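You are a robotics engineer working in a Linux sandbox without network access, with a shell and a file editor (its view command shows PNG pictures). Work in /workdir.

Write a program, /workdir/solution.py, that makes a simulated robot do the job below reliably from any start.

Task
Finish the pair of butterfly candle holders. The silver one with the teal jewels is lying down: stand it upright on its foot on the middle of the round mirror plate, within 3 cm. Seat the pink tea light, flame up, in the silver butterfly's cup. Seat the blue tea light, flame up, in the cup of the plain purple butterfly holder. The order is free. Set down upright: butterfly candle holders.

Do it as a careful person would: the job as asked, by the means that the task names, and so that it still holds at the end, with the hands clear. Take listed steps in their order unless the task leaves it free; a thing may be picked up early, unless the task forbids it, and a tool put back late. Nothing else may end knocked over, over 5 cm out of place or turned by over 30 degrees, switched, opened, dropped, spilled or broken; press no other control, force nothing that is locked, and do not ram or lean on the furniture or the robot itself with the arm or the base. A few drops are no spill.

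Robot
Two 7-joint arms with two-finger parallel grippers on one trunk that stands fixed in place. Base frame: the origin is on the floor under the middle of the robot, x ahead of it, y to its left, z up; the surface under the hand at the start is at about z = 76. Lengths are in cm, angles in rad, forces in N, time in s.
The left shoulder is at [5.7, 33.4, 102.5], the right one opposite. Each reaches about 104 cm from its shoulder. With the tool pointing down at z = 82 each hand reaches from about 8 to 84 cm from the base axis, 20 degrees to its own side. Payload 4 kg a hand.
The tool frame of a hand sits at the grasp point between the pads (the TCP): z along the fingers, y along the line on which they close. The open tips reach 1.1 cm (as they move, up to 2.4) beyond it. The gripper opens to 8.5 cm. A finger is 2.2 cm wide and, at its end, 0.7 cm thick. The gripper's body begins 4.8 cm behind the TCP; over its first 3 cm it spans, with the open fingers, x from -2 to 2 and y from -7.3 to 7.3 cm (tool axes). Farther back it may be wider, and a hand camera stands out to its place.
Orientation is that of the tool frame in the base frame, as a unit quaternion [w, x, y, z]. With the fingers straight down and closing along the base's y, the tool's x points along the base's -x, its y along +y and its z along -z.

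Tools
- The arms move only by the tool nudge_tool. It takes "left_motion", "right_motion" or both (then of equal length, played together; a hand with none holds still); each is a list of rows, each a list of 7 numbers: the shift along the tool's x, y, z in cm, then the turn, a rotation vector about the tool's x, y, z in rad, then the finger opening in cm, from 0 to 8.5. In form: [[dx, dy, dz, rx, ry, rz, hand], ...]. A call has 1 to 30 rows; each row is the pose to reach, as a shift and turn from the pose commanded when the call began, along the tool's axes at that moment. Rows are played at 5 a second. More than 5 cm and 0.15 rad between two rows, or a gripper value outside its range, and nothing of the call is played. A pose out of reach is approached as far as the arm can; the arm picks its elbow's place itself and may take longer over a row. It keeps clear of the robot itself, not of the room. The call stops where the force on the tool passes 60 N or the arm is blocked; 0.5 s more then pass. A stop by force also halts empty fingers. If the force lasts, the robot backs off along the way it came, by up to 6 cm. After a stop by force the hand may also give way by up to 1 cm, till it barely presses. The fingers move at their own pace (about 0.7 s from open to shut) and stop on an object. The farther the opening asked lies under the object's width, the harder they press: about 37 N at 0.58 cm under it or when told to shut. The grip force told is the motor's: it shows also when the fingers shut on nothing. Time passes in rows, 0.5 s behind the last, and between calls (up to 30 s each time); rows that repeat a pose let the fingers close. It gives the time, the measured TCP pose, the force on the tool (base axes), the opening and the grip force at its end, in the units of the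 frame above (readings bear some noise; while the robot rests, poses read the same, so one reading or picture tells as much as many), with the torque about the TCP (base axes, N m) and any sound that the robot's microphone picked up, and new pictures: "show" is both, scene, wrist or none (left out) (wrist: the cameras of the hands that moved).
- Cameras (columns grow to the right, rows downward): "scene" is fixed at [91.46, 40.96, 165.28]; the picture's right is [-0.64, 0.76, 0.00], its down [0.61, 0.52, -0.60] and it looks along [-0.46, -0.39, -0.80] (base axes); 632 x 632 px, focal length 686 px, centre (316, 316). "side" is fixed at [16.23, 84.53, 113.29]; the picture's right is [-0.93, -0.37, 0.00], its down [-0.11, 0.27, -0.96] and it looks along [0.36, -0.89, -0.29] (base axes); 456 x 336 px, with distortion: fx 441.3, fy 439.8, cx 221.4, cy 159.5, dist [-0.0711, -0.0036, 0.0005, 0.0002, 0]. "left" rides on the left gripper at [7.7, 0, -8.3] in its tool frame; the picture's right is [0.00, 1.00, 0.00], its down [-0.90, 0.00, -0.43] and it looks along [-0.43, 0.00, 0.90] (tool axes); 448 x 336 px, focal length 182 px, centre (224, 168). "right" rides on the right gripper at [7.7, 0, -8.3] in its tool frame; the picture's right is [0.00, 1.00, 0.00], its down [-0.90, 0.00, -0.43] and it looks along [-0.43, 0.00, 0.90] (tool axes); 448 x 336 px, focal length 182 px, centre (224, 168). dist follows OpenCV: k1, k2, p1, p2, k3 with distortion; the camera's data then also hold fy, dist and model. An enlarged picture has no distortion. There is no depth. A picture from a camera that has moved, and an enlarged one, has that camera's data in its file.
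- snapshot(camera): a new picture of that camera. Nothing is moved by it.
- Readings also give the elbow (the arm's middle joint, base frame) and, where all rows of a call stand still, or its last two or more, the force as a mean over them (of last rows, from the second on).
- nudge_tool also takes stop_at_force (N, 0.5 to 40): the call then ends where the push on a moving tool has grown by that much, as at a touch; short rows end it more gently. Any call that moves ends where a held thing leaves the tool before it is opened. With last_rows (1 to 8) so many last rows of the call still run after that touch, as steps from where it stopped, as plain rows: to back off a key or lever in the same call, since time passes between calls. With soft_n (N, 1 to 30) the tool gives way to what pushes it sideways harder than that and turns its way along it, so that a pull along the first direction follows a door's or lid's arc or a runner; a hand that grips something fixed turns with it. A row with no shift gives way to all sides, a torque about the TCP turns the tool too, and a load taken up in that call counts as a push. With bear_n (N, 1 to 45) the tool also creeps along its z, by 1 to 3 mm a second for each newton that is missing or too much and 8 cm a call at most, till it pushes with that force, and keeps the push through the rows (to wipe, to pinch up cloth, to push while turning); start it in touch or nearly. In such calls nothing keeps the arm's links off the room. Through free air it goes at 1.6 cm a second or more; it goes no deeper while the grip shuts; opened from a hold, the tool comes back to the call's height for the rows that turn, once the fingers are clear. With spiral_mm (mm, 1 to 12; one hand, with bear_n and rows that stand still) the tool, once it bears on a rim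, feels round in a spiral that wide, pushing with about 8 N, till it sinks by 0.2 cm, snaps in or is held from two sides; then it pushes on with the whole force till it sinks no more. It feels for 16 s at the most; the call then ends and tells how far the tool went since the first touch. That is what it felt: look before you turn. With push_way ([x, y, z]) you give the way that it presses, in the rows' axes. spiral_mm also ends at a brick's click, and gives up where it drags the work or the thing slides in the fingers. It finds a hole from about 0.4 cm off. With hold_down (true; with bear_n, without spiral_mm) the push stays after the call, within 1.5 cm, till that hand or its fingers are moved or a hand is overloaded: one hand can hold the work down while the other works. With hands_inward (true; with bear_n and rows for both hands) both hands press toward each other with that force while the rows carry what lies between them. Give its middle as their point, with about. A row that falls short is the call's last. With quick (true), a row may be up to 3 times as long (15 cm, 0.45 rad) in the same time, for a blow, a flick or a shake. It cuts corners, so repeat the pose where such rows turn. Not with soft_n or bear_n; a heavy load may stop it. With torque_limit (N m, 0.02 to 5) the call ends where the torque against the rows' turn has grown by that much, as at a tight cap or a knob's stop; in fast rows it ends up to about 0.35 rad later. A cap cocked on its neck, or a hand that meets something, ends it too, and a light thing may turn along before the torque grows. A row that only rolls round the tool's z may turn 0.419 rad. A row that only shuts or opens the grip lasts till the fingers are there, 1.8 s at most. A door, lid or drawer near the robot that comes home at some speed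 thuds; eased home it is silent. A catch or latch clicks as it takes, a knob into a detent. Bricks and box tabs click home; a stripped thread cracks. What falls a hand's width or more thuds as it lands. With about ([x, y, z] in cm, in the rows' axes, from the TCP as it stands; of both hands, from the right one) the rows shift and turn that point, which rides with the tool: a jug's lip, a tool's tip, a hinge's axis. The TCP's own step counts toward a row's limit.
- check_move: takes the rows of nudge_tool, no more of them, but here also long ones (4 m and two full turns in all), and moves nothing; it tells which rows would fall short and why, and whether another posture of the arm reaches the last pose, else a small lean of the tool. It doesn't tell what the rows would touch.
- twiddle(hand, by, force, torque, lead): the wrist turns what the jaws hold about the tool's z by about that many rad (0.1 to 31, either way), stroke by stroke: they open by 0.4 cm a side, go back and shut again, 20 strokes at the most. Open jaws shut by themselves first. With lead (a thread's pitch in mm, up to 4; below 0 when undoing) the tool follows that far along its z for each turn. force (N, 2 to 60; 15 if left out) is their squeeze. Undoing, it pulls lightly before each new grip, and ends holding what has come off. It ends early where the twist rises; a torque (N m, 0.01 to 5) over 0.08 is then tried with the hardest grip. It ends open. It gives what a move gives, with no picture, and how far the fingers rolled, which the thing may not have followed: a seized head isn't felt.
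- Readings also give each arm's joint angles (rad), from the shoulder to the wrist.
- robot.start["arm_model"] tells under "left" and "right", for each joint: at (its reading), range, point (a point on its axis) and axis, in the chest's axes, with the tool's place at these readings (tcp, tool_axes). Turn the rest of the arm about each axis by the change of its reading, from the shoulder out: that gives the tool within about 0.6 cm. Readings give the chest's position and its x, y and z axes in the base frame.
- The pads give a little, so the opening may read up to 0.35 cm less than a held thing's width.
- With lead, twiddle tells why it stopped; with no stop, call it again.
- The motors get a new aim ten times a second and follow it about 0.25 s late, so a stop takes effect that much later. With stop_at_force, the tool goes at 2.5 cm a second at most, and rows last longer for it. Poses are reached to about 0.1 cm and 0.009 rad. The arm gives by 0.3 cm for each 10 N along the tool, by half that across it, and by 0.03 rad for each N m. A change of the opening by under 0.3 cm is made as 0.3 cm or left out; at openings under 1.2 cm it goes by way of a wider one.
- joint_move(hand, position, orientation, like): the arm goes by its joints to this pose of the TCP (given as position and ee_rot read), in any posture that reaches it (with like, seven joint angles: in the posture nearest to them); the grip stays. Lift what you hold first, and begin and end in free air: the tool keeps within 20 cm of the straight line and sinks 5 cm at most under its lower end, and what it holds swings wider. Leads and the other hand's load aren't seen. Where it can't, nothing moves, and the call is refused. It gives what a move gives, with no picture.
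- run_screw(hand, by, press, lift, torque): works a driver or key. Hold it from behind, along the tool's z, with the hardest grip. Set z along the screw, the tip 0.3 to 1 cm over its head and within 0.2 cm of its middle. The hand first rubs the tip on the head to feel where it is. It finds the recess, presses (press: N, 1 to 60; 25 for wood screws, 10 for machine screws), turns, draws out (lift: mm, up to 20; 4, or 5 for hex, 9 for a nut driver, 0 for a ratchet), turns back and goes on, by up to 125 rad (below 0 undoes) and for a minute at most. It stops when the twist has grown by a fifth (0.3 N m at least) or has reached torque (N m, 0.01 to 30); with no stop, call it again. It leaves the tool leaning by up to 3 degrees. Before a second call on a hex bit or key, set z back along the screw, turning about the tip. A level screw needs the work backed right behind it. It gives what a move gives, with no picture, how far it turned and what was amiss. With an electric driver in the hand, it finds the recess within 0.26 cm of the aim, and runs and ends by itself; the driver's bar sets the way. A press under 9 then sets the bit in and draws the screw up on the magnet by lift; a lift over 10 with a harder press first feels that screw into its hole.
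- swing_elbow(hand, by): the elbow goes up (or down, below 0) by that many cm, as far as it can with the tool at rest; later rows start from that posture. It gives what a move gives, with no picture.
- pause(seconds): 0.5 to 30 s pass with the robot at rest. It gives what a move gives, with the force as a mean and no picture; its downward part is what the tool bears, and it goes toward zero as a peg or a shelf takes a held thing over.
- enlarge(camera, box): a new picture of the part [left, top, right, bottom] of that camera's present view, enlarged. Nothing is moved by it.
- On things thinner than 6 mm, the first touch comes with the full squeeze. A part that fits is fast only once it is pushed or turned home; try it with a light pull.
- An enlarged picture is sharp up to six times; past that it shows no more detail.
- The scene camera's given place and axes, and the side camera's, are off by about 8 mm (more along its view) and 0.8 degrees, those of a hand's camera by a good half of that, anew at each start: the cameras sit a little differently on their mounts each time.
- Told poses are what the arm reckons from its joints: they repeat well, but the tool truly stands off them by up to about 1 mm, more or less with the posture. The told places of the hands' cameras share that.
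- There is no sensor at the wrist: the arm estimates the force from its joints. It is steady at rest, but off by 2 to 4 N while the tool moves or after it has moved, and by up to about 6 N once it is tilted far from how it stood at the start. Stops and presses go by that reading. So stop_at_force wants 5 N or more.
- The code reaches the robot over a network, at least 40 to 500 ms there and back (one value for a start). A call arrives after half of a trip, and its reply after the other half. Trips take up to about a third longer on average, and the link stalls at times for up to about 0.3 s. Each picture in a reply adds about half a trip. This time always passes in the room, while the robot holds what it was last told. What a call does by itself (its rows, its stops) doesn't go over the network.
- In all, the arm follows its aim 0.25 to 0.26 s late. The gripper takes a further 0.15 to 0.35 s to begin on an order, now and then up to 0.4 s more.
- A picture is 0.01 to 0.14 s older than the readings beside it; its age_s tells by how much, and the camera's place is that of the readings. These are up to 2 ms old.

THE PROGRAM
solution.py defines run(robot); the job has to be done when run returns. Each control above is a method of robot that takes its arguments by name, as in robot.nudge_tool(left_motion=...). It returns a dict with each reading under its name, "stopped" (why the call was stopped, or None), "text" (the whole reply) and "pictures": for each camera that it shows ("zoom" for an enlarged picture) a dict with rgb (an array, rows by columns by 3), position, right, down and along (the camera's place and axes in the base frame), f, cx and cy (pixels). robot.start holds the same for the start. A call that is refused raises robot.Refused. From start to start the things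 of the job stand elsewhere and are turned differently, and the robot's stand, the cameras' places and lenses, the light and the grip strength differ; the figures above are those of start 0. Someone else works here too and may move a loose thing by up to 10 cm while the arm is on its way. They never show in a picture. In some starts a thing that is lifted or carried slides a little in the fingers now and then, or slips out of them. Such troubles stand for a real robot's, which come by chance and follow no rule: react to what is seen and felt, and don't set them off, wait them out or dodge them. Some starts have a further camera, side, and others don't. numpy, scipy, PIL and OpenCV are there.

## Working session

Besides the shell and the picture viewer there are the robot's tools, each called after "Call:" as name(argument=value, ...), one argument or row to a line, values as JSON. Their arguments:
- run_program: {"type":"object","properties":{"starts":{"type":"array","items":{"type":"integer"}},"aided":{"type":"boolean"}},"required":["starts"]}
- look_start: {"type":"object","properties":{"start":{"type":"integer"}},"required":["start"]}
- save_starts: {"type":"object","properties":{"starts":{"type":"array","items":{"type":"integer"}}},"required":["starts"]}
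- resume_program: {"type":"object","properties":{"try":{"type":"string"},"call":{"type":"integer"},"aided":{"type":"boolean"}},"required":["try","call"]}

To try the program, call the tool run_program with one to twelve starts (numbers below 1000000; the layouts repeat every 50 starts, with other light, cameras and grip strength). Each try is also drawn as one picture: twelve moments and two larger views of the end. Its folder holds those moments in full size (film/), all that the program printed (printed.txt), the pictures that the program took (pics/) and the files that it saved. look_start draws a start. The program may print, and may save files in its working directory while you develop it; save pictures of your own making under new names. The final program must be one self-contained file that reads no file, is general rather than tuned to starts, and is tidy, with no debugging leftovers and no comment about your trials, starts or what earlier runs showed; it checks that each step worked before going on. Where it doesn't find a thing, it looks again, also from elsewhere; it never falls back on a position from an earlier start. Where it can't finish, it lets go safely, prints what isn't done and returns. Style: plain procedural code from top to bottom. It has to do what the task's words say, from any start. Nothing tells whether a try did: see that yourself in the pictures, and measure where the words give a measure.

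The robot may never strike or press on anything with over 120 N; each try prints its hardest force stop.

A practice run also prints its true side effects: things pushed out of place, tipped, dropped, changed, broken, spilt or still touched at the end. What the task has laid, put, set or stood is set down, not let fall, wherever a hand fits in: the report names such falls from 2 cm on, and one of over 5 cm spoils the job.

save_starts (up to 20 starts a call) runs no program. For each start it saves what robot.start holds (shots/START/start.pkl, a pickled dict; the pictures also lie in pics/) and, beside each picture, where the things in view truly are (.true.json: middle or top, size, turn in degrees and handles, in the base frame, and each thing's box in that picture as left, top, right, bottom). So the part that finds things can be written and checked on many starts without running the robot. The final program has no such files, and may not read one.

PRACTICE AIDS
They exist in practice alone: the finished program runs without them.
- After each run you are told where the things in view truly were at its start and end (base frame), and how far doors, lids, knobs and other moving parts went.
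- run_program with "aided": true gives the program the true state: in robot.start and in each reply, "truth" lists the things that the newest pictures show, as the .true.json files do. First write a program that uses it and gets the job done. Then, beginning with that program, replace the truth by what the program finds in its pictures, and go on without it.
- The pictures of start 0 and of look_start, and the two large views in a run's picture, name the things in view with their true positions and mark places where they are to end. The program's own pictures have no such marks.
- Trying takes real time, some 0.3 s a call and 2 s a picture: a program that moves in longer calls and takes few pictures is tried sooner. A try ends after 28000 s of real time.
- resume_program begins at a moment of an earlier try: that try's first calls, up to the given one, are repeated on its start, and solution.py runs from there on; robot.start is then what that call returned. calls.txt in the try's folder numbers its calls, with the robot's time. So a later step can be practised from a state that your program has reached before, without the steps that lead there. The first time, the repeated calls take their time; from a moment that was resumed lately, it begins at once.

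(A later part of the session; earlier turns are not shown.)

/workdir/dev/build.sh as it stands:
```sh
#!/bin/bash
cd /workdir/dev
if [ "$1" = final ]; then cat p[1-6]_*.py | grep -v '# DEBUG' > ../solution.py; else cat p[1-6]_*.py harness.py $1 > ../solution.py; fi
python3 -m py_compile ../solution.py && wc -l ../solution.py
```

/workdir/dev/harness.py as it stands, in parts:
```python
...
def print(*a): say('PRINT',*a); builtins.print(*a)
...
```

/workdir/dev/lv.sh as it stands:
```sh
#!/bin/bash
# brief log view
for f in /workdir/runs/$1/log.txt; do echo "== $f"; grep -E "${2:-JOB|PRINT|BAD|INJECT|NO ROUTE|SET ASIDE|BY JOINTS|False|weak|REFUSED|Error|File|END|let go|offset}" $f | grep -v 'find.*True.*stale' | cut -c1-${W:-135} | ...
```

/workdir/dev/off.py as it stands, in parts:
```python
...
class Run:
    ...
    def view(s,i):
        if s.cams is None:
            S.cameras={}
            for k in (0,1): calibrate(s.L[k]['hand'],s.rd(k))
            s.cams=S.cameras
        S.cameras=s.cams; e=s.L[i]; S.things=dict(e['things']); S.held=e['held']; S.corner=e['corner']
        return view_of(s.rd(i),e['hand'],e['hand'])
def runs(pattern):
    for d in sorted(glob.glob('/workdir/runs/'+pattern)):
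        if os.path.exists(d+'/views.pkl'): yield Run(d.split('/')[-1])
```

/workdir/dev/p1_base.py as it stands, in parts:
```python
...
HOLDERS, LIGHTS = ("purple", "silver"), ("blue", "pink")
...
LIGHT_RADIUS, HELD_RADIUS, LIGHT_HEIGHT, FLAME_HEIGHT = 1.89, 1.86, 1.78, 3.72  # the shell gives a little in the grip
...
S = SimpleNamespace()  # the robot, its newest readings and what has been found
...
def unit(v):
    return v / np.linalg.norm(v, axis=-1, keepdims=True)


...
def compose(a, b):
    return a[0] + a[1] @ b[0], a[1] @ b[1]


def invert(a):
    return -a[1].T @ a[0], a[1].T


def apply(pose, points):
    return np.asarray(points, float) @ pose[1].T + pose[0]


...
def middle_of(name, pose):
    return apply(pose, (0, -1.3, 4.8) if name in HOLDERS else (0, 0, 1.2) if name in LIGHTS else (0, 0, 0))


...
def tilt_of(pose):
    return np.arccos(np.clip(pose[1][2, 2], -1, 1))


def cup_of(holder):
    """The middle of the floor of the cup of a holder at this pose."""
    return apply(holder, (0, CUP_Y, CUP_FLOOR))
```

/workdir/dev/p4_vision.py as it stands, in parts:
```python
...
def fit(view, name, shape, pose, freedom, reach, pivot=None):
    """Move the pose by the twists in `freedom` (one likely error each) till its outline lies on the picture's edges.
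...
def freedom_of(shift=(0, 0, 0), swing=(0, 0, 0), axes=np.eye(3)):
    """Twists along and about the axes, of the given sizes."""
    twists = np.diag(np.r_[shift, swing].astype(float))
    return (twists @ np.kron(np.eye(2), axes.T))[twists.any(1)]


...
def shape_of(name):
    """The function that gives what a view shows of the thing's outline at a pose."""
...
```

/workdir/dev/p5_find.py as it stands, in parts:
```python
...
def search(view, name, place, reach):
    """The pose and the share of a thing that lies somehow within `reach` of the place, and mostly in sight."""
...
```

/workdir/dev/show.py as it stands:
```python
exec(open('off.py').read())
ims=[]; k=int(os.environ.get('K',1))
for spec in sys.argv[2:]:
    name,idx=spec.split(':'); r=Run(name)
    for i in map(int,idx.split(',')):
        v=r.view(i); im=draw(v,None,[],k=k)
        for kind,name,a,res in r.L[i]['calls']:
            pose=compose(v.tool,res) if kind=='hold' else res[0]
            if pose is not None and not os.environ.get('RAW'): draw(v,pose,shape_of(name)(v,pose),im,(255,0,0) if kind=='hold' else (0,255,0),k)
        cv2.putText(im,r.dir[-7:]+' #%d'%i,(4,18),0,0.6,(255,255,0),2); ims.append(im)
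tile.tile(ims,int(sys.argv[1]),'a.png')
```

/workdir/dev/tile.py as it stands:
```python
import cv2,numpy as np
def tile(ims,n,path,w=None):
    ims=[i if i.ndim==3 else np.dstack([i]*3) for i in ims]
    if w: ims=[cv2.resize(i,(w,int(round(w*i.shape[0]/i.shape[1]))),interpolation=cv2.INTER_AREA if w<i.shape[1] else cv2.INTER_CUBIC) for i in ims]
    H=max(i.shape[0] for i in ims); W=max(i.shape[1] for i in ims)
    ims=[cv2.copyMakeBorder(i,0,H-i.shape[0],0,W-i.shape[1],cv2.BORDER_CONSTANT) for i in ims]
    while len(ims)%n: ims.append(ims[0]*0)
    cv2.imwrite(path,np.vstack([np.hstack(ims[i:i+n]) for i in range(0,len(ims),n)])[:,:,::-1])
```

Call:
run_program(
  starts=[23,24,25,26,27,28,29,30],
  aided=true,
)

```text
start 23: the program ran to its end; ended at 270 s after 143 calls; force stops 0; side effects: none; picture: runs/019_start23/film.png
truly, at the start (base frame, cm): jewelled butterfly candle holder middle [82.9, 5.3, 77.8], turned 154.0 degrees; mirror candle plate top [51.7, -6.4, 76.3], turned 154.0 degrees; pink battery tea light middle [60.9, 14.2, 77.8], turned 149.0 degrees; tea light cup top [85.1, 9.7, 79.0], turned 154.0 degrees; blue battery tea light middle [66.6, 31.8, 77.8], turned -131.0 degrees; plain holder cup top [52.8, -28.4, 76.4], turned 28.0 degrees; plain butterfly candle holder middle [53.1, -29.1, 81.4], turned 20.0 degrees; mirror candle plate middle [51.7, -6.4, 76.1], turned 154.0 degrees; seven-stone rhinestone strip middle [74.0, 34.1, 76.1], turned -86.0 degrees; tweezers leg middle [77.0, 23.3, 76.4], turned to -0.0 degrees (shut 0.0, open 4.0); tweezers middle [77.7, 22.9, 76.5], turned 7.0 degrees; seven-stone rhinestone strip middle [76.0, 34.3, 76.1], turned -86.0 degrees; hot glue stick middle [76.9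, -34.0, 87.3], turned 10.0 degrees; glue gun switch middle [78.9, -33.6, 89.3], slid to 0.0 (shut 0.0, open 0.7); wax gem picker middle [79.0, 26.5, 76.3], turned -4.0 degrees; seven-stone rhinestone strip middle [78.0, 34.4, 76.1], turned -86.0 degrees
truly, at the end (base frame, cm): jewelled butterfly candle holder middle [51.6, -6.6, 81.7], turned -150.0 degrees; mirror candle plate top [51.7, -6.4, 76.3], turned 154.0 degrees; pink battery tea light middle [52.0, -7.4, 78.5], turned 64.0 degrees; tea light cup top [52.0, -7.3, 76.7], turned -150.0 degrees; blue battery tea light middle [52.9, -28.5, 78.2], turned -21.0 degrees; plain holder cup top [52.9, -28.4, 76.4], turned 28.0 degrees; glue gun switch middle [78.9, -33.6, 89.3], slid to 0.0 (shut 0.0, open 0.7); hot glue stick middle [76.9, -34.0, 87.3], turned 10.0 degrees; lamp arm middle [92.9, -41.1, 117.2], turned to 0.0 degrees (shut -60.0, open 60.0); plain butterfly candle holder middle [53.1, -29.1, 81.4], turned 20.0 degrees
truly, parts that move: tweezers leg turns from 0 (shut) to 4 (open) degrees: -0 at the start, -0 to -0 on the way, -0 at the end; glue gun switch slides from 0 (shut) to 7 (open) mm: 0 at the start, 0 to 0 on the way, 0 at the end; lamp arm turns from -60 (shut) to 60 (open) degrees: 0 at the start, 0 to 0 on the way, 0 at the end; glue gun trigger slides from 0 (shut) to 8 (open) mm: -0 at the start, -0 to -0 on the way, -0 at the end
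Done: the silver holder stands on the mirror and both tea lights are seated.

start 24: the program ran to its end; ended at 316 s after 143 calls; force stops 0; side effects: none; picture: runs/019_start24/film.png
truly, at the start (base frame, cm): jewelled butterfly candle holder middle [72.9, 10.3, 77.8], turned 154.0 degrees; mirror candle plate top [52.8, 1.9, 76.3], turned 82.0 degrees; pink battery tea light middle [54.9, 15.9, 77.8], turned 80.0 degrees; tea light cup top [75.1, 14.7, 79.0], turned 154.0 degrees; blue battery tea light middle [43.8, 49.8, 77.8], turned -78.0 degrees; plain holder cup top [49.5, -25.3, 76.4], turned 38.0 degrees; mirror candle plate middle [52.8, 1.9, 76.1], turned 82.0 degrees; seven-stone rhinestone strip middle [64.0, 39.1, 76.1], turned -86.0 degrees; glue gun switch middle [68.9, -28.6, 89.3], slid to 0.0 (shut 0.0, open 0.7); hot glue stick middle [66.9, -29.0, 87.3], turned 10.0 degrees; hot glue stick middle [66.7, -12.3, 76.5], turned 123.0 degrees; seven-stone rhinestone strip middle [66.0, 39.3, 76.1], turned -86.0 degrees; hot glue stick middle [67.7, -11.6, 76.5], turned 128.0 degrees; tweezers leg middle [67.0, 28.3, 76.4], turned to -0.0 degrees (shut 0.0, open 4.0); tweezers middle [67.7, 27.9, 76.5], turned 7.0 degrees; wax gem picker middle [69.0, 31.5, 76.3], turned -4.0 degrees
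truly, at the end (base frame, cm): jewelled butterfly candle holder middle [52.8, 2.0, 81.7], turned -135.0 degrees; mirror candle plate top [52.8, 1.9, 76.3], turned 82.0 degrees; pink battery tea light middle [53.3, 1.3, 78.5], turned -25.0 degrees; tea light cup top [53.4, 1.4, 76.7], turned -135.0 degrees; blue battery tea light middle [49.5, -25.4, 78.2], turned 41.0 degrees; plain holder cup top [49.5, -25.3, 76.4], turned 38.0 degrees; lamp arm middle [82.9, -36.1, 117.2], turned to 0.0 degrees (shut -60.0, open 60.0); hot glue stick middle [66.9, -29.0, 87.3], turned 10.0 degrees; glue gun trigger middle [70.8, -28.3, 83.8], slid to -0.0 (shut 0.0, open 0.8); cordless glue gun middle [72.6, -28.0, 82.5], turned 10.0 degrees; plain butterfly candle holder middle [49.9, -26.0, 81.4], turned 30.0 degrees
truly, parts that move: glue gun switch slides from 0 (shut) to 7 (open) mm: 0 at the start, 0 to 0 on the way, 0 at the end; tweezers leg turns from 0 (shut) to 4 (open) degrees: -0 at the start, -0 to -0 on the way, -0 at the end; glue gun trigger slides from 0 (shut) to 8 (open) mm: -0 at the start, -0 to -0 on the way, -0 at the end; lamp arm turns from -60 (shut) to 60 (open) degrees: 0 at the start, 0 to 0 on the way, 0 at the end
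Done: the silver holder stands on the mirror and both tea lights are seated.

start 25: the program ran to its end; ended at 307 s after 172 calls; force stops 0; side effects: none; picture: runs/019_start25/film.png
truly, at the start (base frame, cm): jewelled butterfly candle holder middle [77.9, 0.3, 77.8], turned 154.0 degrees; mirror candle plate top [46.8, -8.6, 76.3], turned -164.0 degrees; pink battery tea light middle [42.2, 4.1, 77.8], turned 98.0 degrees; tea light cup top [80.1, 4.7, 79.0], turned 154.0 degrees; blue battery tea light middle [46.2, 23.1, 77.8], turned -42.0 degrees; plain holder cup top [50.0, -42.5, 76.4], turned 5.0 degrees; mirror candle plate middle [46.8, -8.6, 76.1], turned -164.0 degrees; hot glue stick middle [71.9, -39.0, 87.3], turned 10.0 degrees; plain butterfly candle holder middle [50.0, -43.3, 81.4], turned -3.0 degrees; glue gun switch middle [73.9, -38.6, 89.3], slid to 0.0 (shut 0.0, open 0.7); hot glue stick middle [71.7, -22.3, 76.5], turned 123.0 degrees; hot glue stick middle [72.7, -21.6, 76.5], turned 128.0 degrees; glue gun trigger middle [75.8, -38.3, 83.8], slid to -0.0 (shut 0.0, open 0.8); cordless glue gun middle [77.6, -38.0, 82.5], turned 10.0 degrees; three-stone rhinestone strip middle [70.5, 5.2, 76.1], turned -144.0 degrees; three-stone rhinestone strip middle [72.2, 11.2, 76.1], turned 121.0 degrees
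truly, at the end (base frame, cm): jewelled butterfly candle holder middle [46.8, -8.7, 81.7], turned -15.0 degrees; mirror candle plate top [46.8, -8.6, 76.3], turned -164.0 degrees; pink battery tea light middle [47.0, -7.8, 78.5], turned 176.0 degrees; tea light cup top [47.0, -7.9, 76.7], turned -15.0 degrees; blue battery tea light middle [50.0, -42.5, 78.2], turned -172.0 degrees; plain holder cup top [50.0, -42.5, 76.4], turned 5.0 degrees; lamp arm middle [87.9, -46.1, 117.2], turned to 0.0 degrees (shut -60.0, open 60.0); glue gun switch middle [73.9, -38.6, 89.3], slid to 0.0 (shut 0.0, open 0.7); hot glue stick middle [71.9, -39.0, 87.3], turned 10.0 degrees
truly, parts that move: glue gun switch slides from 0 (shut) to 7 (open) mm: 0 at the start, 0 to 0 on the way, 0 at the end; glue gun trigger slides from 0 (shut) to 8 (open) mm: -0 at the start, -0 to -0 on the way, -0 at the end; tweezers leg turns from 0 (shut) to 4 (open) degrees: -0 at the start, -0 to -0 on the way, -0 at the end; lamp arm turns from -60 (shut) to 60 (open) degrees: 0 at the start, 0 to 0 on the way, 0 at the end
Setback: the blue tea light is not where it was
Done: the silver holder stands on the mirror and both tea lights are seated.

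start 26: the program ran to its end; ended at 262 s after 144 calls; force stops 0; side effects: none; picture: runs/019_start26/film.png
truly, at the start (base frame, cm): jewelled butterfly candle holder middle [82.9, 0.3, 77.8], turned 154.0 degrees; mirror candle plate top [52.5, -5.9, 76.3], turned 9.0 degrees; pink battery tea light middle [68.5, 1.9, 77.8], turned -48.0 degrees; tea light cup top [85.1, 4.7, 79.0], turned 154.0 degrees; blue battery tea light middle [59.9, 12.8, 77.8], turned -6.0 degrees; plain holder cup top [61.3, -32.2, 76.4], turned 69.0 degrees; plain butterfly candle holder middle [62.0, -32.6, 81.4], turned 61.0 degrees; mirror candle plate middle [52.5, -5.9, 76.1], turned 9.0 degrees; hot glue stick middle [76.9, -39.0, 87.3], turned 10.0 degrees; hot glue stick middle [76.7, -22.3, 76.5], turned 123.0 degrees; hot glue stick middle [77.7, -21.6, 76.5], turned 128.0 degrees; glue gun trigger middle [80.8, -38.3, 83.8], slid to -0.0 (shut 0.0, open 0.8); cordless glue gun middle [82.6, -38.0, 82.5], turned 10.0 degrees; silicone glue mat middle [81.7, -34.4, 76.1], turned -88.0 degrees; three-stone rhinestone strip middle [75.5, 5.2, 76.1], turned -144.0 degrees; tweezers middle [77.7, 17.9, 76.5], turned 7.0 degrees
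truly, at the end (base frame, cm): jewelled butterfly candle holder middle [52.3, -5.7, 81.7], turned -15.0 degrees; mirror candle plate top [52.5, -5.9, 76.3], turned 9.0 degrees; pink battery tea light middle [52.6, -5.0, 78.5], turned -33.0 degrees; tea light cup top [52.5, -5.0, 76.7], turned -15.0 degrees; blue battery tea light middle [61.3, -32.2, 78.2], turned 5.0 degrees; plain holder cup top [61.3, -32.2, 76.4], turned 69.0 degrees; hot glue stick middle [76.9, -39.0, 87.3], turned 10.0 degrees
truly, parts that move: glue gun trigger slides from 0 (shut) to 8 (open) mm: -0 at the start, -0 to -0 on the way, -0 at the end; tweezers leg turns from 0 (shut) to 4 (open) degrees: -0 at the start, -0 to -0 on the way, -0 at the end; lamp arm turns from -60 (shut) to 60 (open) degrees: 0 at the start, 0 to 0 on the way, 0 at the end
Done: the silver holder stands on the mirror and both tea lights are seated.

start 27: the program ran to its end; ended at 424 s after 188 calls; force stops 0; side effects: none; picture: runs/019_start27/film.png
truly, at the start (base frame, cm): jewelled butterfly candle holder middle [82.9, 5.3, 77.8], turned 154.0 degrees; mirror candle plate top [59.2, 5.8, 76.3], turned -164.0 degrees; pink battery tea light middle [64.0, 33.4, 77.8], turned -66.0 degrees; tea light cup top [85.1, 9.7, 79.0], turned 154.0 degrees; blue battery tea light middle [67.5, 20.1, 77.8], turned 57.0 degrees; plain holder cup top [60.4, -38.4, 76.4], turned 128.0 degrees; plain butterfly candle holder middle [61.1, -38.0, 81.4], turned 120.0 degrees; hot glue stick middle [76.9, -34.0, 87.3], turned 10.0 degrees; glue gun switch middle [78.9, -33.6, 89.3], slid to 0.0 (shut 0.0, open 0.7); mirror candle plate middle [59.2, 5.8, 76.1], turned -164.0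 degrees; hot glue stick middle [76.7, -17.3, 76.5], turned 123.0 degrees; glue gun trigger middle [80.8, -33.3, 83.8], slid to -0.0 (shut 0.0, open 0.8); hot glue stick middle [77.7, -16.6, 76.5], turned 128.0 degrees; cordless glue gun middle [82.6, -33.0, 82.5], turned 10.0 degrees; seven-stone rhinestone strip middle [74.0, 34.1, 76.1], turned -86.0 degrees; seven-stone rhinestone strip middle [76.0, 34.3, 76.1], turned -86.0 degrees
truly, at the end (base frame, cm): jewelled butterfly candle holder middle [59.2, 6.0, 81.7], turned -120.0 degrees; mirror candle plate top [59.2, 5.8, 76.3], turned -164.0 degrees; pink battery tea light middle [60.1, 5.6, 78.5], turned -5.0 degrees; tea light cup top [59.9, 5.6, 76.7], turned -120.0 degrees; blue battery tea light middle [60.5, -38.4, 78.2], turned -93.0 degrees; plain holder cup top [60.4, -38.4, 76.4], turned 128.0 degrees; glue gun switch middle [78.9, -33.6, 89.3], slid to 0.0 (shut 0.0, open 0.7); hot glue stick middle [76.9, -34.0, 87.3], turned 10.0 degrees; lamp arm middle [92.9, -41.1, 117.2], turned to 0.0 degrees (shut -60.0, open 60.0)
truly, parts that move: glue gun switch slides from 0 (shut) to 7 (open) mm: 0 at the start, 0 to 0 on the way, 0 at the end; glue gun trigger slides from 0 (shut) to 8 (open) mm: -0 at the start, -0 to -0 on the way, -0 at the end; tweezers leg turns from 0 (shut) to 4 (open) degrees: -0 at the start, -0 to -0 on the way, -0 at the end; lamp arm turns from -60 (shut) to 60 (open) degrees: 0 at the start, 0 to 0 on the way, 0 at the end
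Done: the silver holder stands on the mirror and both tea lights are seated.

start 28: the program ran to its end; ended at 473 s after 265 calls; force stops 0; side effects: none; picture: runs/019_start28/film.png
truly, at the start (base frame, cm): jewelled butterfly candle holder middle [72.9, 5.3, 77.8], turned 154.0 degrees; mirror candle plate top [42.5, -2.8, 76.3], turned -81.0 degrees; pink battery tea light middle [59.0, 9.2, 77.8], turned 108.0 degrees; tea light cup top [75.1, 9.7, 79.0], turned 154.0 degrees; blue battery tea light middle [40.9, 11.6, 77.8], turned 161.0 degrees; plain holder cup top [49.6, -38.9, 76.4], turned -140.0 degrees; hot glue stick middle [66.9, -34.0, 87.3], turned 10.0 degrees; glue gun switch middle [68.9, -33.6, 89.3], slid to 0.0 (shut 0.0, open 0.7); plain butterfly candle holder middle [49.2, -38.2, 81.4], turned -148.0 degrees; hot glue stick middle [66.7, -17.3, 76.5], turned 123.0 degrees; glue gun trigger middle [70.8, -33.3, 83.8], slid to -0.0 (shut 0.0, open 0.8); hot glue stick middle [67.7, -16.6, 76.5], turned 128.0 degrees; cordless glue gun middle [72.6, -33.0, 82.5], turned 10.0 degrees; mirror candle plate middle [42.5, -2.8, 76.1], turned -81.0 degrees; silicone glue mat middle [71.7, -29.4, 76.1], turned -88.0 degrees; three-stone rhinestone strip middle [65.5, 10.2, 76.1], turned -144.0 degrees
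truly, at the end (base frame, cm): jewelled butterfly candle holder middle [42.8, -2.8, 81.7], turned -105.0 degrees; mirror candle plate top [42.5, -2.8, 76.3], turned -81.0 degrees; pink battery tea light middle [43.5, -3.0, 78.5], turned 91.0 degrees; tea light cup top [43.6, -3.0, 76.7], turned -105.0 degrees; blue battery tea light middle [49.5, -38.7, 78.2], turned 83.0 degrees; plain holder cup top [49.6, -38.8, 76.4], turned -140.0 degrees; lamp arm middle [82.9, -41.1, 117.2], turned to 0.0 degrees (shut -60.0, open 60.0); glue gun switch middle [68.9, -33.6, 89.3], slid to 0.0 (shut 0.0, open 0.7); hot glue stick middle [66.9, -34.0, 87.3], turned 10.0 degrees; glue gun trigger middle [70.8, -33.3, 83.8], slid to -0.0 (shut 0.0, open 0.8); cordless glue gun middle [72.6, -33.0, 82.5], turned 10.0 degrees
truly, parts that move: glue gun switch slides from 0 (shut) to 7 (open) mm: 0 at the start, 0 to 0 on the way, 0 at the end; glue gun trigger slides from 0 (shut) to 8 (open) mm: -0 at the start, -0 to -0 on the way, -0 at the end; lamp arm turns from -60 (shut) to 60 (open) degrees: 0 at the start, 0 to 0 on the way, 0 at the end; tweezers leg turns from 0 (shut) to 4 (open) degrees: -0 at the start, -0 to -0 on the way, -0 at the end
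Setback: the blue tea light is not where it was
Done: the silver holder stands on the mirror and both tea lights are seated.

start 29: the program ran to its end; ended at 380 s after 185 calls; force stops 0; side effects: none; picture: runs/019_start29/film.png
truly, at the start (base frame, cm): jewelled butterfly candle holder middle [77.9, 0.3, 77.8], turned 154.0 degrees; mirror candle plate top [52.2, -13.6, 76.3], turned -123.0 degrees; pink battery tea light middle [62.3, 18.7, 77.8], turned 82.0 degrees; tea light cup top [80.1, 4.7, 79.0], turned 154.0 degrees; blue battery tea light middle [62.5, 29.1, 77.8], turned 60.0 degrees; plain holder cup top [47.6, -35.8, 76.4], turned -12.0 degrees; mirror candle plate middle [52.2, -13.6, 76.1], turned -123.0 degrees; plain butterfly candle holder middle [47.3, -36.5, 81.4], turned -20.0 degrees; hot glue stick middle [71.9, -39.0, 87.3], turned 10.0 degrees; glue gun switch middle [73.9, -38.6, 89.3], slid to 0.0 (shut 0.0, open 0.7); hot glue stick middle [71.7, -22.3, 76.5], turned 123.0 degrees; hot glue stick middle [72.7, -21.6, 76.5], turned 128.0 degrees; glue gun trigger middle [75.8, -38.3, 83.8], slid to -0.0 (shut 0.0, open 0.8); cordless glue gun middle [77.6, -38.0, 82.5], turned 10.0 degrees; silicone glue mat middle [76.7, -34.4, 76.1], turned -88.0 degrees; tweezers middle [72.7, 17.9, 76.5], turned 7.0 degrees
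truly, at the end (base frame, cm): jewelled butterfly candle holder middle [52.3, -13.6, 81.7], turned 15.0 degrees; mirror candle plate top [52.2, -13.6, 76.3], turned -123.0 degrees; pink battery tea light middle [52.1, -12.8, 78.5], turned -177.0 degrees; tea light cup top [52.1, -12.8, 76.7], turned 15.0 degrees; blue battery tea light middle [47.6, -35.8, 78.2], turned 127.0 degrees; plain holder cup top [47.6, -35.8, 76.4], turned -12.0 degrees; lamp arm middle [87.9, -46.1, 117.2], turned to 0.0 degrees (shut -60.0, open 60.0); glue gun switch middle [73.9, -38.6, 89.3], slid to 0.0 (shut 0.0, open 0.7); hot glue stick middle [71.9, -39.0, 87.3], turned 10.0 degrees
truly, parts that move: glue gun switch slides from 0 (shut) to 7 (open) mm: 0 at the start, 0 to 0 on the way, 0 at the end; glue gun trigger slides from 0 (shut) to 8 (open) mm: -0 at the start, -0 to -0 on the way, -0 at the end; lamp arm turns from -60 (shut) to 60 (open) degrees: 0 at the start, 0 to 0 on the way, 0 at the end; tweezers leg turns from 0 (shut) to 4 (open) degrees: -0 at the start, -0 to -0 on the way, -0 at the end
Done: the silver holder stands on the mirror and both tea lights are seated.

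start 30: the program ran to its end; ended at 269 s after 148 calls; force stops 0; side effects: none; picture: runs/019_start30/film.png
truly, at the start (base frame, cm): jewelled butterfly candle holder middle [77.9, 5.3, 77.8], turned 154.0 degrees; mirror candle plate top [50.4, 0.6, 76.3], turned 21.0 degrees; pink battery tea light middle [41.7, 17.0, 77.8], turned -81.0 degrees; tea light cup top [80.1, 9.7, 79.0], turned 154.0 degrees; blue battery tea light middle [51.1, 18.9, 77.8], turned -84.0 degrees; plain holder cup top [57.3, -21.7, 76.4], turned -156.0 degrees; plain butterfly candle holder middle [57.1, -20.9, 81.4], turned -164.0 degrees; mirror candle plate middle [50.4, 0.6, 76.1], turned 21.0 degrees; hot glue stick middle [71.9, -34.0, 87.3], turned 10.0 degrees; glue gun switch middle [73.9, -33.6, 89.3], slid to 0.0 (shut 0.0, open 0.7); hot glue stick middle [71.7, -17.3, 76.5], turned 123.0 degrees; hot glue stick middle [72.7, -16.6, 76.5], turned 128.0 degrees; glue gun trigger middle [75.8, -33.3, 83.8], slid to -0.0 (shut 0.0, open 0.8); tweezers leg middle [72.0, 23.3, 76.4], turned to -0.0 degrees (shut 0.0, open 4.0); tweezers middle [72.7, 22.9, 76.5], turned 7.0 degrees; seven-stone rhinestone strip middle [69.0, 34.1, 76.1], turned -86.0 degrees
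truly, at the end (base frame, cm): jewelled butterfly candle holder middle [50.6, 0.7, 81.7], turned -134.0 degrees; mirror candle plate top [50.4, 0.6, 76.3], turned 21.0 degrees; pink battery tea light middle [51.1, 0.1, 78.5], turned -123.0 degrees; tea light cup top [51.2, 0.2, 76.7], turned -134.0 degrees; blue battery tea light middle [57.3, -21.6, 78.2], turned 49.0 degrees; plain holder cup top [57.3, -21.7, 76.4], turned -156.0 degrees; lamp arm middle [87.9, -41.1, 117.2], turned to 0.0 degrees (shut -60.0, open 60.0); glue gun switch middle [73.9, -33.6, 89.3], slid to 0.0 (shut 0.0, open 0.7); hot glue stick middle [71.9, -34.0, 87.3], turned 10.0 degrees; plain butterfly candle holder middle [57.1, -20.9, 81.4], turned -164.0 degrees
truly, parts that move: glue gun switch slides from 0 (shut) to 7 (open) mm: 0 at the start, 0 to 0 on the way, 0 at the end; glue gun trigger slides from 0 (shut) to 8 (open) mm: -0 at the start, -0 to -0 on the way, -0 at the end; tweezers leg turns from 0 (shut) to 4 (open) degrees: -0 at the start, -0 to -0 on the way, -0 at the end; lamp arm turns from -60 (shut) to 60 (open) degrees: 0 at the start, 0 to 0 on the way, 0 at the end
Done: the silver holder stands on the mirror and both tea lights are seated.
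```

```bash
cd /workdir/dev; ./lv.sh '019_*' 'JOB|PRINT Set|BAD|REFUSED|NO ROUTE|SET ASIDE|BY JOINTS|False|weak|Error|File|let go|stop' | sed 's/stopped in row.*//' | cut -c1-110; ./build.sh final; cp ../solution.py safe_v1.py
```

```text
== /workdir/runs/019_start23/log.txt
  10 JOB blue left into purple score 1.00 chain 0.98 cost 0.00 goal [ 52.63 -28.38  76.37] -160 cpu 12
  83     stop left 
  84   let go at [ 0.   -0.16  1.09] None
 106 JOB silver right into None score 0.80 chain 0.74 cost 0.00 goal [51.49 -6.59 76.24] -60 cpu 23
 163     stop right 
 163   let go at [ 0.05 -0.07  0.16] 
 181 JOB pink left into silver score 1.00 chain 0.82 cost 0.00 goal [51.85 -7.33 76.81] 0 cpu 36
 247   let go at [-0.03  0.04  0.89] None
== /workdir/runs/019_start24/log.txt
  11 JOB blue left into purple score 1.00 chain 0.99 cost 0.00 goal [ 49.38 -25.39  76.35] -151 cpu 12
  98   let go at [ 0.01 -0.02  0.99] None
 122 JOB silver right into None score 0.84 chain 0.84 cost 0.00 goal [52.79  2.08 76.31] -45 cpu 22
 189     stop right 
 189   let go at [-0.03 -0.07  0.04] 
 211 JOB pink left into silver score 1.00 chain 0.82 cost 0.00 goal [53.41  1.55 76.72] -15 cpu 33
 286   let go at [-0.03 -0.03  0.93] None
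== /workdir/runs/019_start25/log.txt
   8 JOB blue right into purple score 1.00 chain 0.97 cost 0.00 goal [ 49.92 -42.47  76.38] -93 cpu 13
  57     track blue r #9 share 0.00 err [ -2.99 -10.04   0.05] 0.0deg BAD
  65 PRINT Setback: the blue tea light is not where it was
  78     search blue l #15 share 0.02 err [ -2.61 -11.57   0.05] 0.0deg BAD
  78 JOB blue right into purple score 0.83 chain 0.97 cost 0.03 goal [ 49.92 -42.47  76.38] -63 cpu 20
 138     hold blue #23 gap 3.69 16.3 [0.22 0.01 0.9 ] [-0.51 -3.81  0.15] err [ 0.   -0.05 -0.  ] 7.3deg BAD
 143   let go at [-0.04 -0.05  0.4 ] None
 160 JOB silver right into None score 0.78 chain 0.78 cost 0.00 goal [46.84 -8.66 76.21] 75 cpu 27
 209     stop right 
 209   let go at [0.07 0.06 0.17] 
 228 JOB pink left into silver score 1.00 chain 0.88 cost 0.00 goal [47.01 -7.87 76.77] 165 cpu 36
 285   let go at [-0.03 -0.06  0.97] None
== /workdir/runs/019_start26/log.txt
   8 JOB blue right into purple score 1.00 chain 0.96 cost 0.00 goal [ 61.19 -31.97  76.4 ] 91 cpu 12
  78   let go at [0.14 0.04 1.05] None
  98 JOB silver right into None score 0.79 chain 0.79 cost 0.00 goal [52.32 -5.73 76.21] 75 cpu 19
 160     stop right 
 160   let go at [0.03 0.03 0.17] 
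 180 JOB pink left into silver score 1.00 chain 0.90 cost 0.00 goal [52.63 -4.98 76.71] 105 cpu 27
 237     stop left 
 237   let go at [ 0.07 -0.04  1.08] 
== /workdir/runs/019_start27/log.txt
   9 JOB blue left into None score 1.00 chain 1.00 cost 0.00 goal [54.04 -9.   76.  ] 90 cpu 24
  92     stop left 
  92   let go at [ 0.07 -0.04  0.07] 
 120 JOB blue right into purple score 1.00 chain 0.97 cost 0.00 goal [ 60.51 -38.21  76.38] -60 cpu 32
 200   let go at [0.05 0.02 1.04] None
 221 JOB silver right into None score 0.80 chain 0.67 cost 0.00 goal [59.27  6.08 76.24] -30 cpu 44
 300     stop right 
 300   let go at [-0.01 -0.03  0.17] 
 320 JOB pink left into silver score 1.00 chain 0.69 cost 0.00 goal [59.99  5.69 76.83] 150 cpu 57
 396   let go at [-0.   -0.03  0.99] None
== /workdir/runs/019_start28/log.txt
   8 JOB blue right into purple score 1.00 chain 0.97 cost 0.00 goal [ 49.72 -38.8   76.34] 32 cpu 14
  57     track blue r #10 share 0.03 err [-7.64  2.31  0.05] 0.0deg BAD
  65 PRINT Setback: the blue tea light is not where it was
  86     search blue r #17 share 0.03 err [-9.64  1.45  0.05] 0.0deg BAD
  86 JOB blue right into purple score 1.00 chain 0.87 cost 0.00 goal [ 49.72 -38.8   76.34] 62 cpu 23
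 147   let go at [ 0.1  -0.03  0.99] None
 152     track blue r #25 share 0.74 err [-0.32  0.07  0.06] 21.5deg BAD
 170   find blue True 0.66 [ 49.57 -38.8   78.25] tilt 0.39 err [-0.32  0.07  0.06] 21.5deg BAD
 170 JOB blue right into None score 0.73 chain 0.66 cost 0.23 goal [ 56.1 -12.   76. ] 90 cpu 30
 198     track blue r #33 share 0.71 err [-0.28  0.06  0.09] 22.1deg BAD
 202     track blue r #34 share 0.75 err [-0.28 -0.    0.08] 21.4deg BAD
 206     track blue r #35 share 0.61 err [-0.27 -0.02  0.  ] 21.2deg BAD
 217     hold blue #36 gap 3.71 8.4 [-0.26  0.01  0.67] [ -0.43 -21.13   0.12] err [-0.22  0.04  0.04] 19.4deg
 221     stop right 
 221   let go at [ 0.08 -0.01  0.2 ] 
 240 JOB blue right into purple score 1.00 chain 0.86 cost 0.02 goal [ 49.47 -38.83  76.4 ] 25 cpu 37
 298   let go at [ 0.03 -0.01  0.96] None
 322 JOB silver right into None score 0.80 chain 0.80 cost 0.00 goal [42.71 -2.83 76.23] -15 cpu 44
 379     stop right 
 379   let go at [0.09 0.04 0.15] 
 397 JOB pink left into silver score 1.00 chain 0.91 cost 0.00 goal [43.44 -2.87 76.68] 75 cpu 53
 448   let go at [-0.02 -0.09  0.99] None
== /workdir/runs/019_start29/log.txt
   8 JOB blue left into None score 1.00 chain 1.00 cost 0.00 goal [49.23  3.   76.  ] 90 cpu 25
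  89     stop left 
  89   let go at [ 0.03 -0.05  0.05] 
 116 JOB blue right into purple score 1.00 chain 0.98 cost 0.00 goal [ 47.79 -35.79  76.37] 160 cpu 32
 191   let go at [ 0.04 -0.02  0.88] None
 213 JOB silver right into None score 0.81 chain 0.81 cost 0.00 goal [ 52.28 -13.6   76.27] 105 cpu 40
 272     stop right 
 272   let go at [ 0.02 -0.01  0.11] 
 289 JOB pink left into silver score 1.00 chain 0.90 cost 0.00 goal [ 52.09 -12.93  76.71] -165 cpu 48
 356   let go at [ 0.06 -0.05  0.94] None
== /workdir/runs/019_start30/log.txt
   9 JOB blue right into purple score 1.00 chain 1.00 cost 0.00 goal [ 57.51 -21.55  76.41] -135 cpu 12
  89   let go at [-0.    0.08  0.78] None
 111 JOB silver right into None score 0.81 chain 0.81 cost 0.00 goal [50.51  0.66 76.26] -45 cpu 20
 169     stop right 
 169   let go at [-0.03 -0.02  0.15] 
 188 JOB pink right into silver score 1.00 chain 1.00 cost 0.00 goal [50.97  0.12 76.72] 45 cpu 30
 246   let go at [-0.04  0.05  0.58] None
1475 ../solution.py
```

```bash
cd /workdir/dev; sed -n '/^  86 JOB/,/^ 170 JOB/p' ../runs/019_start28/log.txt | cut -c1-130 | grep -v find; grep -h -E 'hold (blue|pink)' ../runs/019_*/log.txt | awk '{print $6}' | sort -n | tr '\n' ' '; python3 show.py 3 019_start28:23,24,25
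```

```text
  86 JOB blue right into purple score 1.00 chain 0.87 cost 0.00 goal [ 49.72 -38.8   76.34] 62 cpu 23
 117     track blue r #20 share 0.60 err [-0.13  0.05  0.1 ] 0.3deg
 122     track blue r #21 share 0.54 err [-0.11  0.02  0.08] 0.1deg
 125     track blue r #22 share 0.58 err [-0.12  0.    0.03] 0.1deg
 139     track purple r #23 share 0.58 err [-0.11  0.07  0.02] 1.5deg
 139     hold blue #23 gap 3.71 8.9 [ 0.13  0.   -0.05] [ 0.01  0.15 -0.01] err [0.02 0.04 0.03] 0.4deg
 143     track purple r #24 share 0.71 err [-0.07  0.03  0.  ] 0.5deg
 143     hold blue #24 gap 3.71 7.4 [ 0.13 -0.   -0.05] [ 0.03  0.15 -0.01] err [-0.06 -0.06  0.  ] 1.2deg
 147   let go at [ 0.1  -0.03  0.99] None
 152     track purple r #25 share 0.55 err [-0.13  0.11  0.04] 0.4deg
 152     track blue r #25 share 0.74 err [-0.32  0.07  0.06] 21.5deg BAD
 170 JOB blue right into None score 0.73 chain 0.66 cost 0.23 goal [ 56.1 -12.   76. ] 90 cpu 30
3.67 3.67 3.67 3.69 3.69 3.69 3.69 3.71 3.71 3.71 3.72 3.72 3.72 3.72 3.72 3.72 3.72 3.72 3.72 3.72 3.72 3.72 3.75 3.75 3.76 3.76 3.77 3.77 3.77 3.77 3.77 3.77 3.77 3.78 3.78 3.78 3.78 
```

View /workdir/dev/a.png

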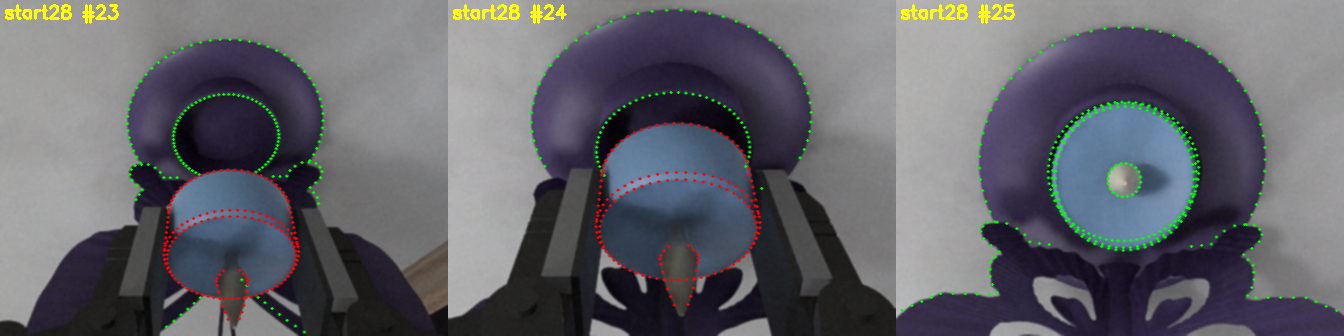

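```bash
cd /workdir/dev; cat > e10.py <<'EOF'
exec(open('off.py').read())
import re
def with_radius(R):
    global HELD_RADIUS,LIGHT_RADIUS
    HELD_RADIUS=R
for r in runs(sys.argv[1]):
    txt=open(r.dir+'/log.txt').read(); last=None; seen=set()
    for i,e in enumerate(r.L):
        for kind,name,a,res in e['calls']:
            if kind=='track' and name in LIGHTS and not e['held']: last=(i,res[0])
            if kind=='hold' and name in LIGHTS and last and last[0] not in seen:
                seen.add(last[0]); force=re.search(r'hold \w+ #%d gap \S+ (\S+)'%i,txt).group(1)
                v0=r.view(last[0]); out=[]
                HELD_RADIUS=LIGHT_RADIUS=1.88
                p0,s0=fit(v0,name,shape_of(name),last[1],freedom_of([0.5]*3),6); before=apply(invert(v0.tool),p0[0])
                v=r.view(i); p1,s1=fit(v,name,shape_of(name),compose(v.tool,res),freedom_of([0.5,0.05,0.5],[0.02,0.06,0.02],v.tool[1]),6); after=apply(invert(v.tool),p1[0])
                eye=apply(invert(v.tool),v.pose[0]); ray=unit(before+[0,0,-1.2]-eye); d=after-before; flat=apply(invert(v0.tool),np.r_[last[1][0][:2],76])
                print(r.dir[-7:],name,e['hand'][0],'F',force,'gap',e['gap'],'along %.2f across %.2f'%(d@ray,d@np.cross(ray,[0,1,0])),'free-z err %.2f'%(p0[0][2]-76),'logged',res[0]-invert(a[0])[0],'%.2f %.2f'%(s0,s1))
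EOF
python3 e10.py '01[89]_*' | sort -k5 -n
```

```text
start28 blue r F 8.3 gap 3.78 along 0.05 across -0.01 free-z err 0.01 logged [ 0.06 -0.   -0.06] 0.62 0.59
start28 blue r F 8.4 gap 3.71 along 0.26 across -0.06 free-z err 1.12 logged [-0.26  0.01  0.67] 0.60 0.60
start28 blue r F 8.9 gap 3.71 along -0.07 across -0.11 free-z err 0.01 logged [ 0.13  0.   -0.05] 0.58 0.57
_start6 pink l F 9.2 gap 3.75 along 0.04 across -0.02 free-z err -0.03 logged [-0.03  0.   -0.03] 0.53 0.49
start28 pink l F 9.6 gap 3.78 along 0.01 across 0.07 free-z err -0.04 logged [ 0.06  0.   -0.06] 0.64 0.52
_start6 blue r F 9.9 gap 3.75 along 0.05 across 0.01 free-z err -0.10 logged [-0.04 -0.01  0.01] 0.62 0.57
start30 blue r F 11.4 gap 3.72 along 0.22 across -0.15 free-z err 0.02 logged [ 0.13 -0.    0.14] 0.59 0.62
start23 pink l F 12.1 gap 3.77 along 0.14 across -0.02 free-z err -0.09 logged [ 0.06 -0.01  0.08] 0.61 0.50
start23 blue l F 12.2 gap 3.77 along -0.06 across 0.07 free-z err -0.09 logged [ 0.14 -0.01 -0.06] 0.63 0.58
start22 blue r F 12.4 gap 3.72 along -0.12 across -0.02 free-z err -0.02 logged [-0.02  0.02 -0.07] 0.60 0.57
start22 pink l F 12.6 gap 3.75 along 0.13 across -0.09 free-z err -0.04 logged [-0.   -0.    0.07] 0.60 0.52
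start30 pink r F 12.6 gap 3.72 along 0.27 across -0.38 free-z err 0.02 logged [0.21 0.   0.35] 0.63 0.53
start26 pink l F 13.0 gap 3.77 along -0.07 across 0.01 free-z err 0.03 logged [ 0.13  0.   -0.11] 0.60 0.53
start26 blue r F 13.1 gap 3.77 along 0.04 across -0.01 free-z err -0.00 logged [ 0.1   0.01 -0.05] 0.62 0.59
start27 blue r F 13.5 gap 3.67 along -0.00 across -0.03 free-z err -0.03 logged [ 0.12 -0.   -0.07] 0.59 0.55
start27 blue l F 14.2 gap 3.67 along 0.08 across 0.01 free-z err 0.03 logged [ 0.06  0.01 -0.06] 0.64 0.56
start27 pink l F 14.3 gap 3.75 along 0.17 across 0.07 free-z err 0.03 logged [ 0.03  0.   -0.05] 0.60 0.52
start17 pink l F 14.4 gap 3.69 along 0.14 across -0.06 free-z err -0.08 logged [-0.05  0.01  0.13] 0.61 0.53
start17 blue r F 15.0 gap 3.76 along 0.02 across -0.01 free-z err -0.03 logged [-0.04 -0.   -0.04] 0.58 0.49
start21 pink l F 15.0 gap 3.67 along 0.06 across -0.00 free-z err -0.05 logged [-0.08  0.    0.03] 0.62 0.53
start24 blue l F 15.0 gap 3.69 along 0.00 across 0.04 free-z err -0.05 logged [ 0.12 -0.   -0.08] 0.62 0.57
start17 blue l F 15.1 gap 3.72 along 0.06 across -0.01 free-z err -0.05 logged [-0.03  0.01  0.05] 0.59 0.57
start21 blue l F 15.4 gap 3.73 along 0.09 across -0.00 free-z err -0.04 logged [-0.06  0.01  0.01] 0.63 0.56
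start29 blue r F 15.7 gap 3.72 along 0.10 across -0.08 free-z err -0.05 logged [0.11 0.   0.03] 0.64 0.59
start29 pink l F 15.8 gap 3.72 along 0.24 across -0.01 free-z err 0.00 logged [0.03 0.01 0.03] 0.65 0.55
start29 blue l F 15.9 gap 3.72 along 0.06 across 0.03 free-z err 0.02 logged [ 0.06  0.   -0.07] 0.65 0.57
start24 pink l F 17.2 gap 3.76 along 0.04 across -0.03 free-z err -0.08 logged [ 0.12  0.   -0.  ] 0.59 0.54
start21 blue r F 17.9 gap 3.73 along 0.09 across 0.00 free-z err -0.10 logged [-0.06 -0.    0.08] 0.59 0.53
start25 blue r F 18.5 gap 3.69 along 0.46 across -0.40 free-z err -0.02 logged [0.15 0.01 0.54] 0.61 0.61
start25 pink l F 19.0 gap 3.72 along 0.15 across 0.01 free-z err -0.01 logged [ 0.05 -0.    0.01] 0.63 0.54
```

```bash
cd /workdir/dev; cat > e11.py <<'EOF'
exec(open('off.py').read())
rows=[]
for r in runs(sys.argv[1]):
    for i,e in enumerate(r.L):
        c=e['calls']
        if len(c)==2 and c[1][0]=='hold' and c[1][1] in LIGHTS and c[0][2][0]<0.5 and c[1][1] in e['fresh']:
            name,holder=c[1][1],c[0][1]; v=r.view(i); S.things[holder]=c[0][3][0]; x=unit(v.tool[1][:,0]*(1,1,0)); y=v.tool[1][:,1]
            cup=[t for t in e['raw']]; true=e['truth'][name][0]-cup_of(e['truth'][holder]); row=[]
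            plan=compose(v.tool,invert(c[1][2][0]))
            for R in (1.86,1.875,1.89):
                HELD_RADIUS=R
                p,s=fit(v,name,shape_of(name),compose(v.tool,c[1][3]),freedom_of([0.2,0.05,0.2],[0.02,0.06,0.02],v.tool[1]),6,v.tool[0])
                row.append((p[0]-cup_of(S.things[holder])-true)@x)
            ray=unit(middle_of(name,p)-v.pose[0]); d=middle_of(name,p)-middle_of(name,plan); q=p[0]-ray*d[2]/ray[2]
            row+=[(q-cup_of(S.things[holder])-true)@x,(plan[0]-cup_of(S.things[holder])-true)@x,(p[0]-cup_of(S.things[holder])-true)@y,d[2],np.degrees(tilt_of(e['truth'][name]))]
            print(r.dir[-11:],name,np.array(row)); rows.append(row)
rows=np.array(rows); ok=(abs(rows[:,-2])<0.3); print(rows[ok].mean(0),rows[ok].std(0),ok.sum())
EOF
python3 e11.py '01[89]_*' | tail -32
```

```text
018_start17 blue [ 0.05 -0.01 -0.06  0.    0.09 -0.   -0.06  0.  ]
018_start17 pink [ 0.02 -0.04 -0.1   0.15  0.09 -0.05 -0.22  1.  ]
018_start21 blue [-0.03 -0.09 -0.15  0.03  0.03  0.07 -0.15  1.  ]
018_start21 pink [-0.16 -0.22 -0.27 -0.15 -0.08  0.02 -0.1   1.  ]
018_start22 blue [ 0.08  0.02 -0.03 -0.    0.08 -0.02 -0.03  0.  ]
018_start22 pink [ 0.01 -0.04 -0.1   0.11  0.04  0.02 -0.18  0.  ]
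/018_start6 blue [ 0.05 -0.   -0.06  0.06  0.1   0.   -0.1   1.  ]
/018_start6 pink [-0.01 -0.07 -0.13 -0.05 -0.    0.06 -0.06  0.  ]
019_start23 blue [ 0.1   0.04 -0.02  0.07 -0.04  0.03 -0.07  0.  ]
019_start23 pink [-0.03 -0.1  -0.16  0.08 -0.09  0.01 -0.19  0.  ]
019_start24 blue [ 0.01 -0.04 -0.1  -0.04 -0.12  0.   -0.06  0.  ]
019_start24 pink [-0.12 -0.18 -0.24 -0.1  -0.24 -0.01 -0.12  0.  ]
019_start25 blue [-0.23 -0.29 -0.34  0.73 -0.27  0.02 -1.03  4.  ]
019_start25 pink [-0.07 -0.13 -0.19 -0.07 -0.14  0.02 -0.1   0.  ]
019_start26 blue [ 0.06 -0.   -0.06  0.04 -0.05  0.   -0.08  0.  ]
019_start26 pink [-0.01 -0.07 -0.13 -0.1  -0.16 -0.04 -0.02  0.  ]
019_start27 blue [ 0.03 -0.04 -0.1  -0.02 -0.11  0.04 -0.07  0.  ]
019_start27 pink [-0.05 -0.1  -0.15 -0.11 -0.1  -0.01 -0.03  0.  ]
019_start28 blue [ 0.1   0.05 -0.01  0.07 -0.04  0.09 -0.07  1.  ]
019_start28 blue [ 0.03 -0.02 -0.08 -0.02 -0.04  0.04 -0.05  0.  ]
019_start28 pink [-0.01 -0.07 -0.13 -0.07 -0.1   0.01 -0.05  0.  ]
019_start29 blue [ 0.   -0.05 -0.11  0.07 -0.1  -0.03 -0.16  1.  ]
019_start29 pink [-0.09 -0.15 -0.22 -0.04 -0.11  0.01 -0.15  1.  ]
019_start30 blue [-0.04 -0.09 -0.15  0.16 -0.13  0.04 -0.27  1.  ]
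019_start30 pink [ 0.13  0.08  0.02  0.59  0.01 -0.15 -0.5   2.  ]
[-0.   -0.06 -0.12  0.   -0.05  0.01 -0.1   0.35] [0.07 0.07 0.07 0.08 0.09 0.03 0.06 0.48] 23
```

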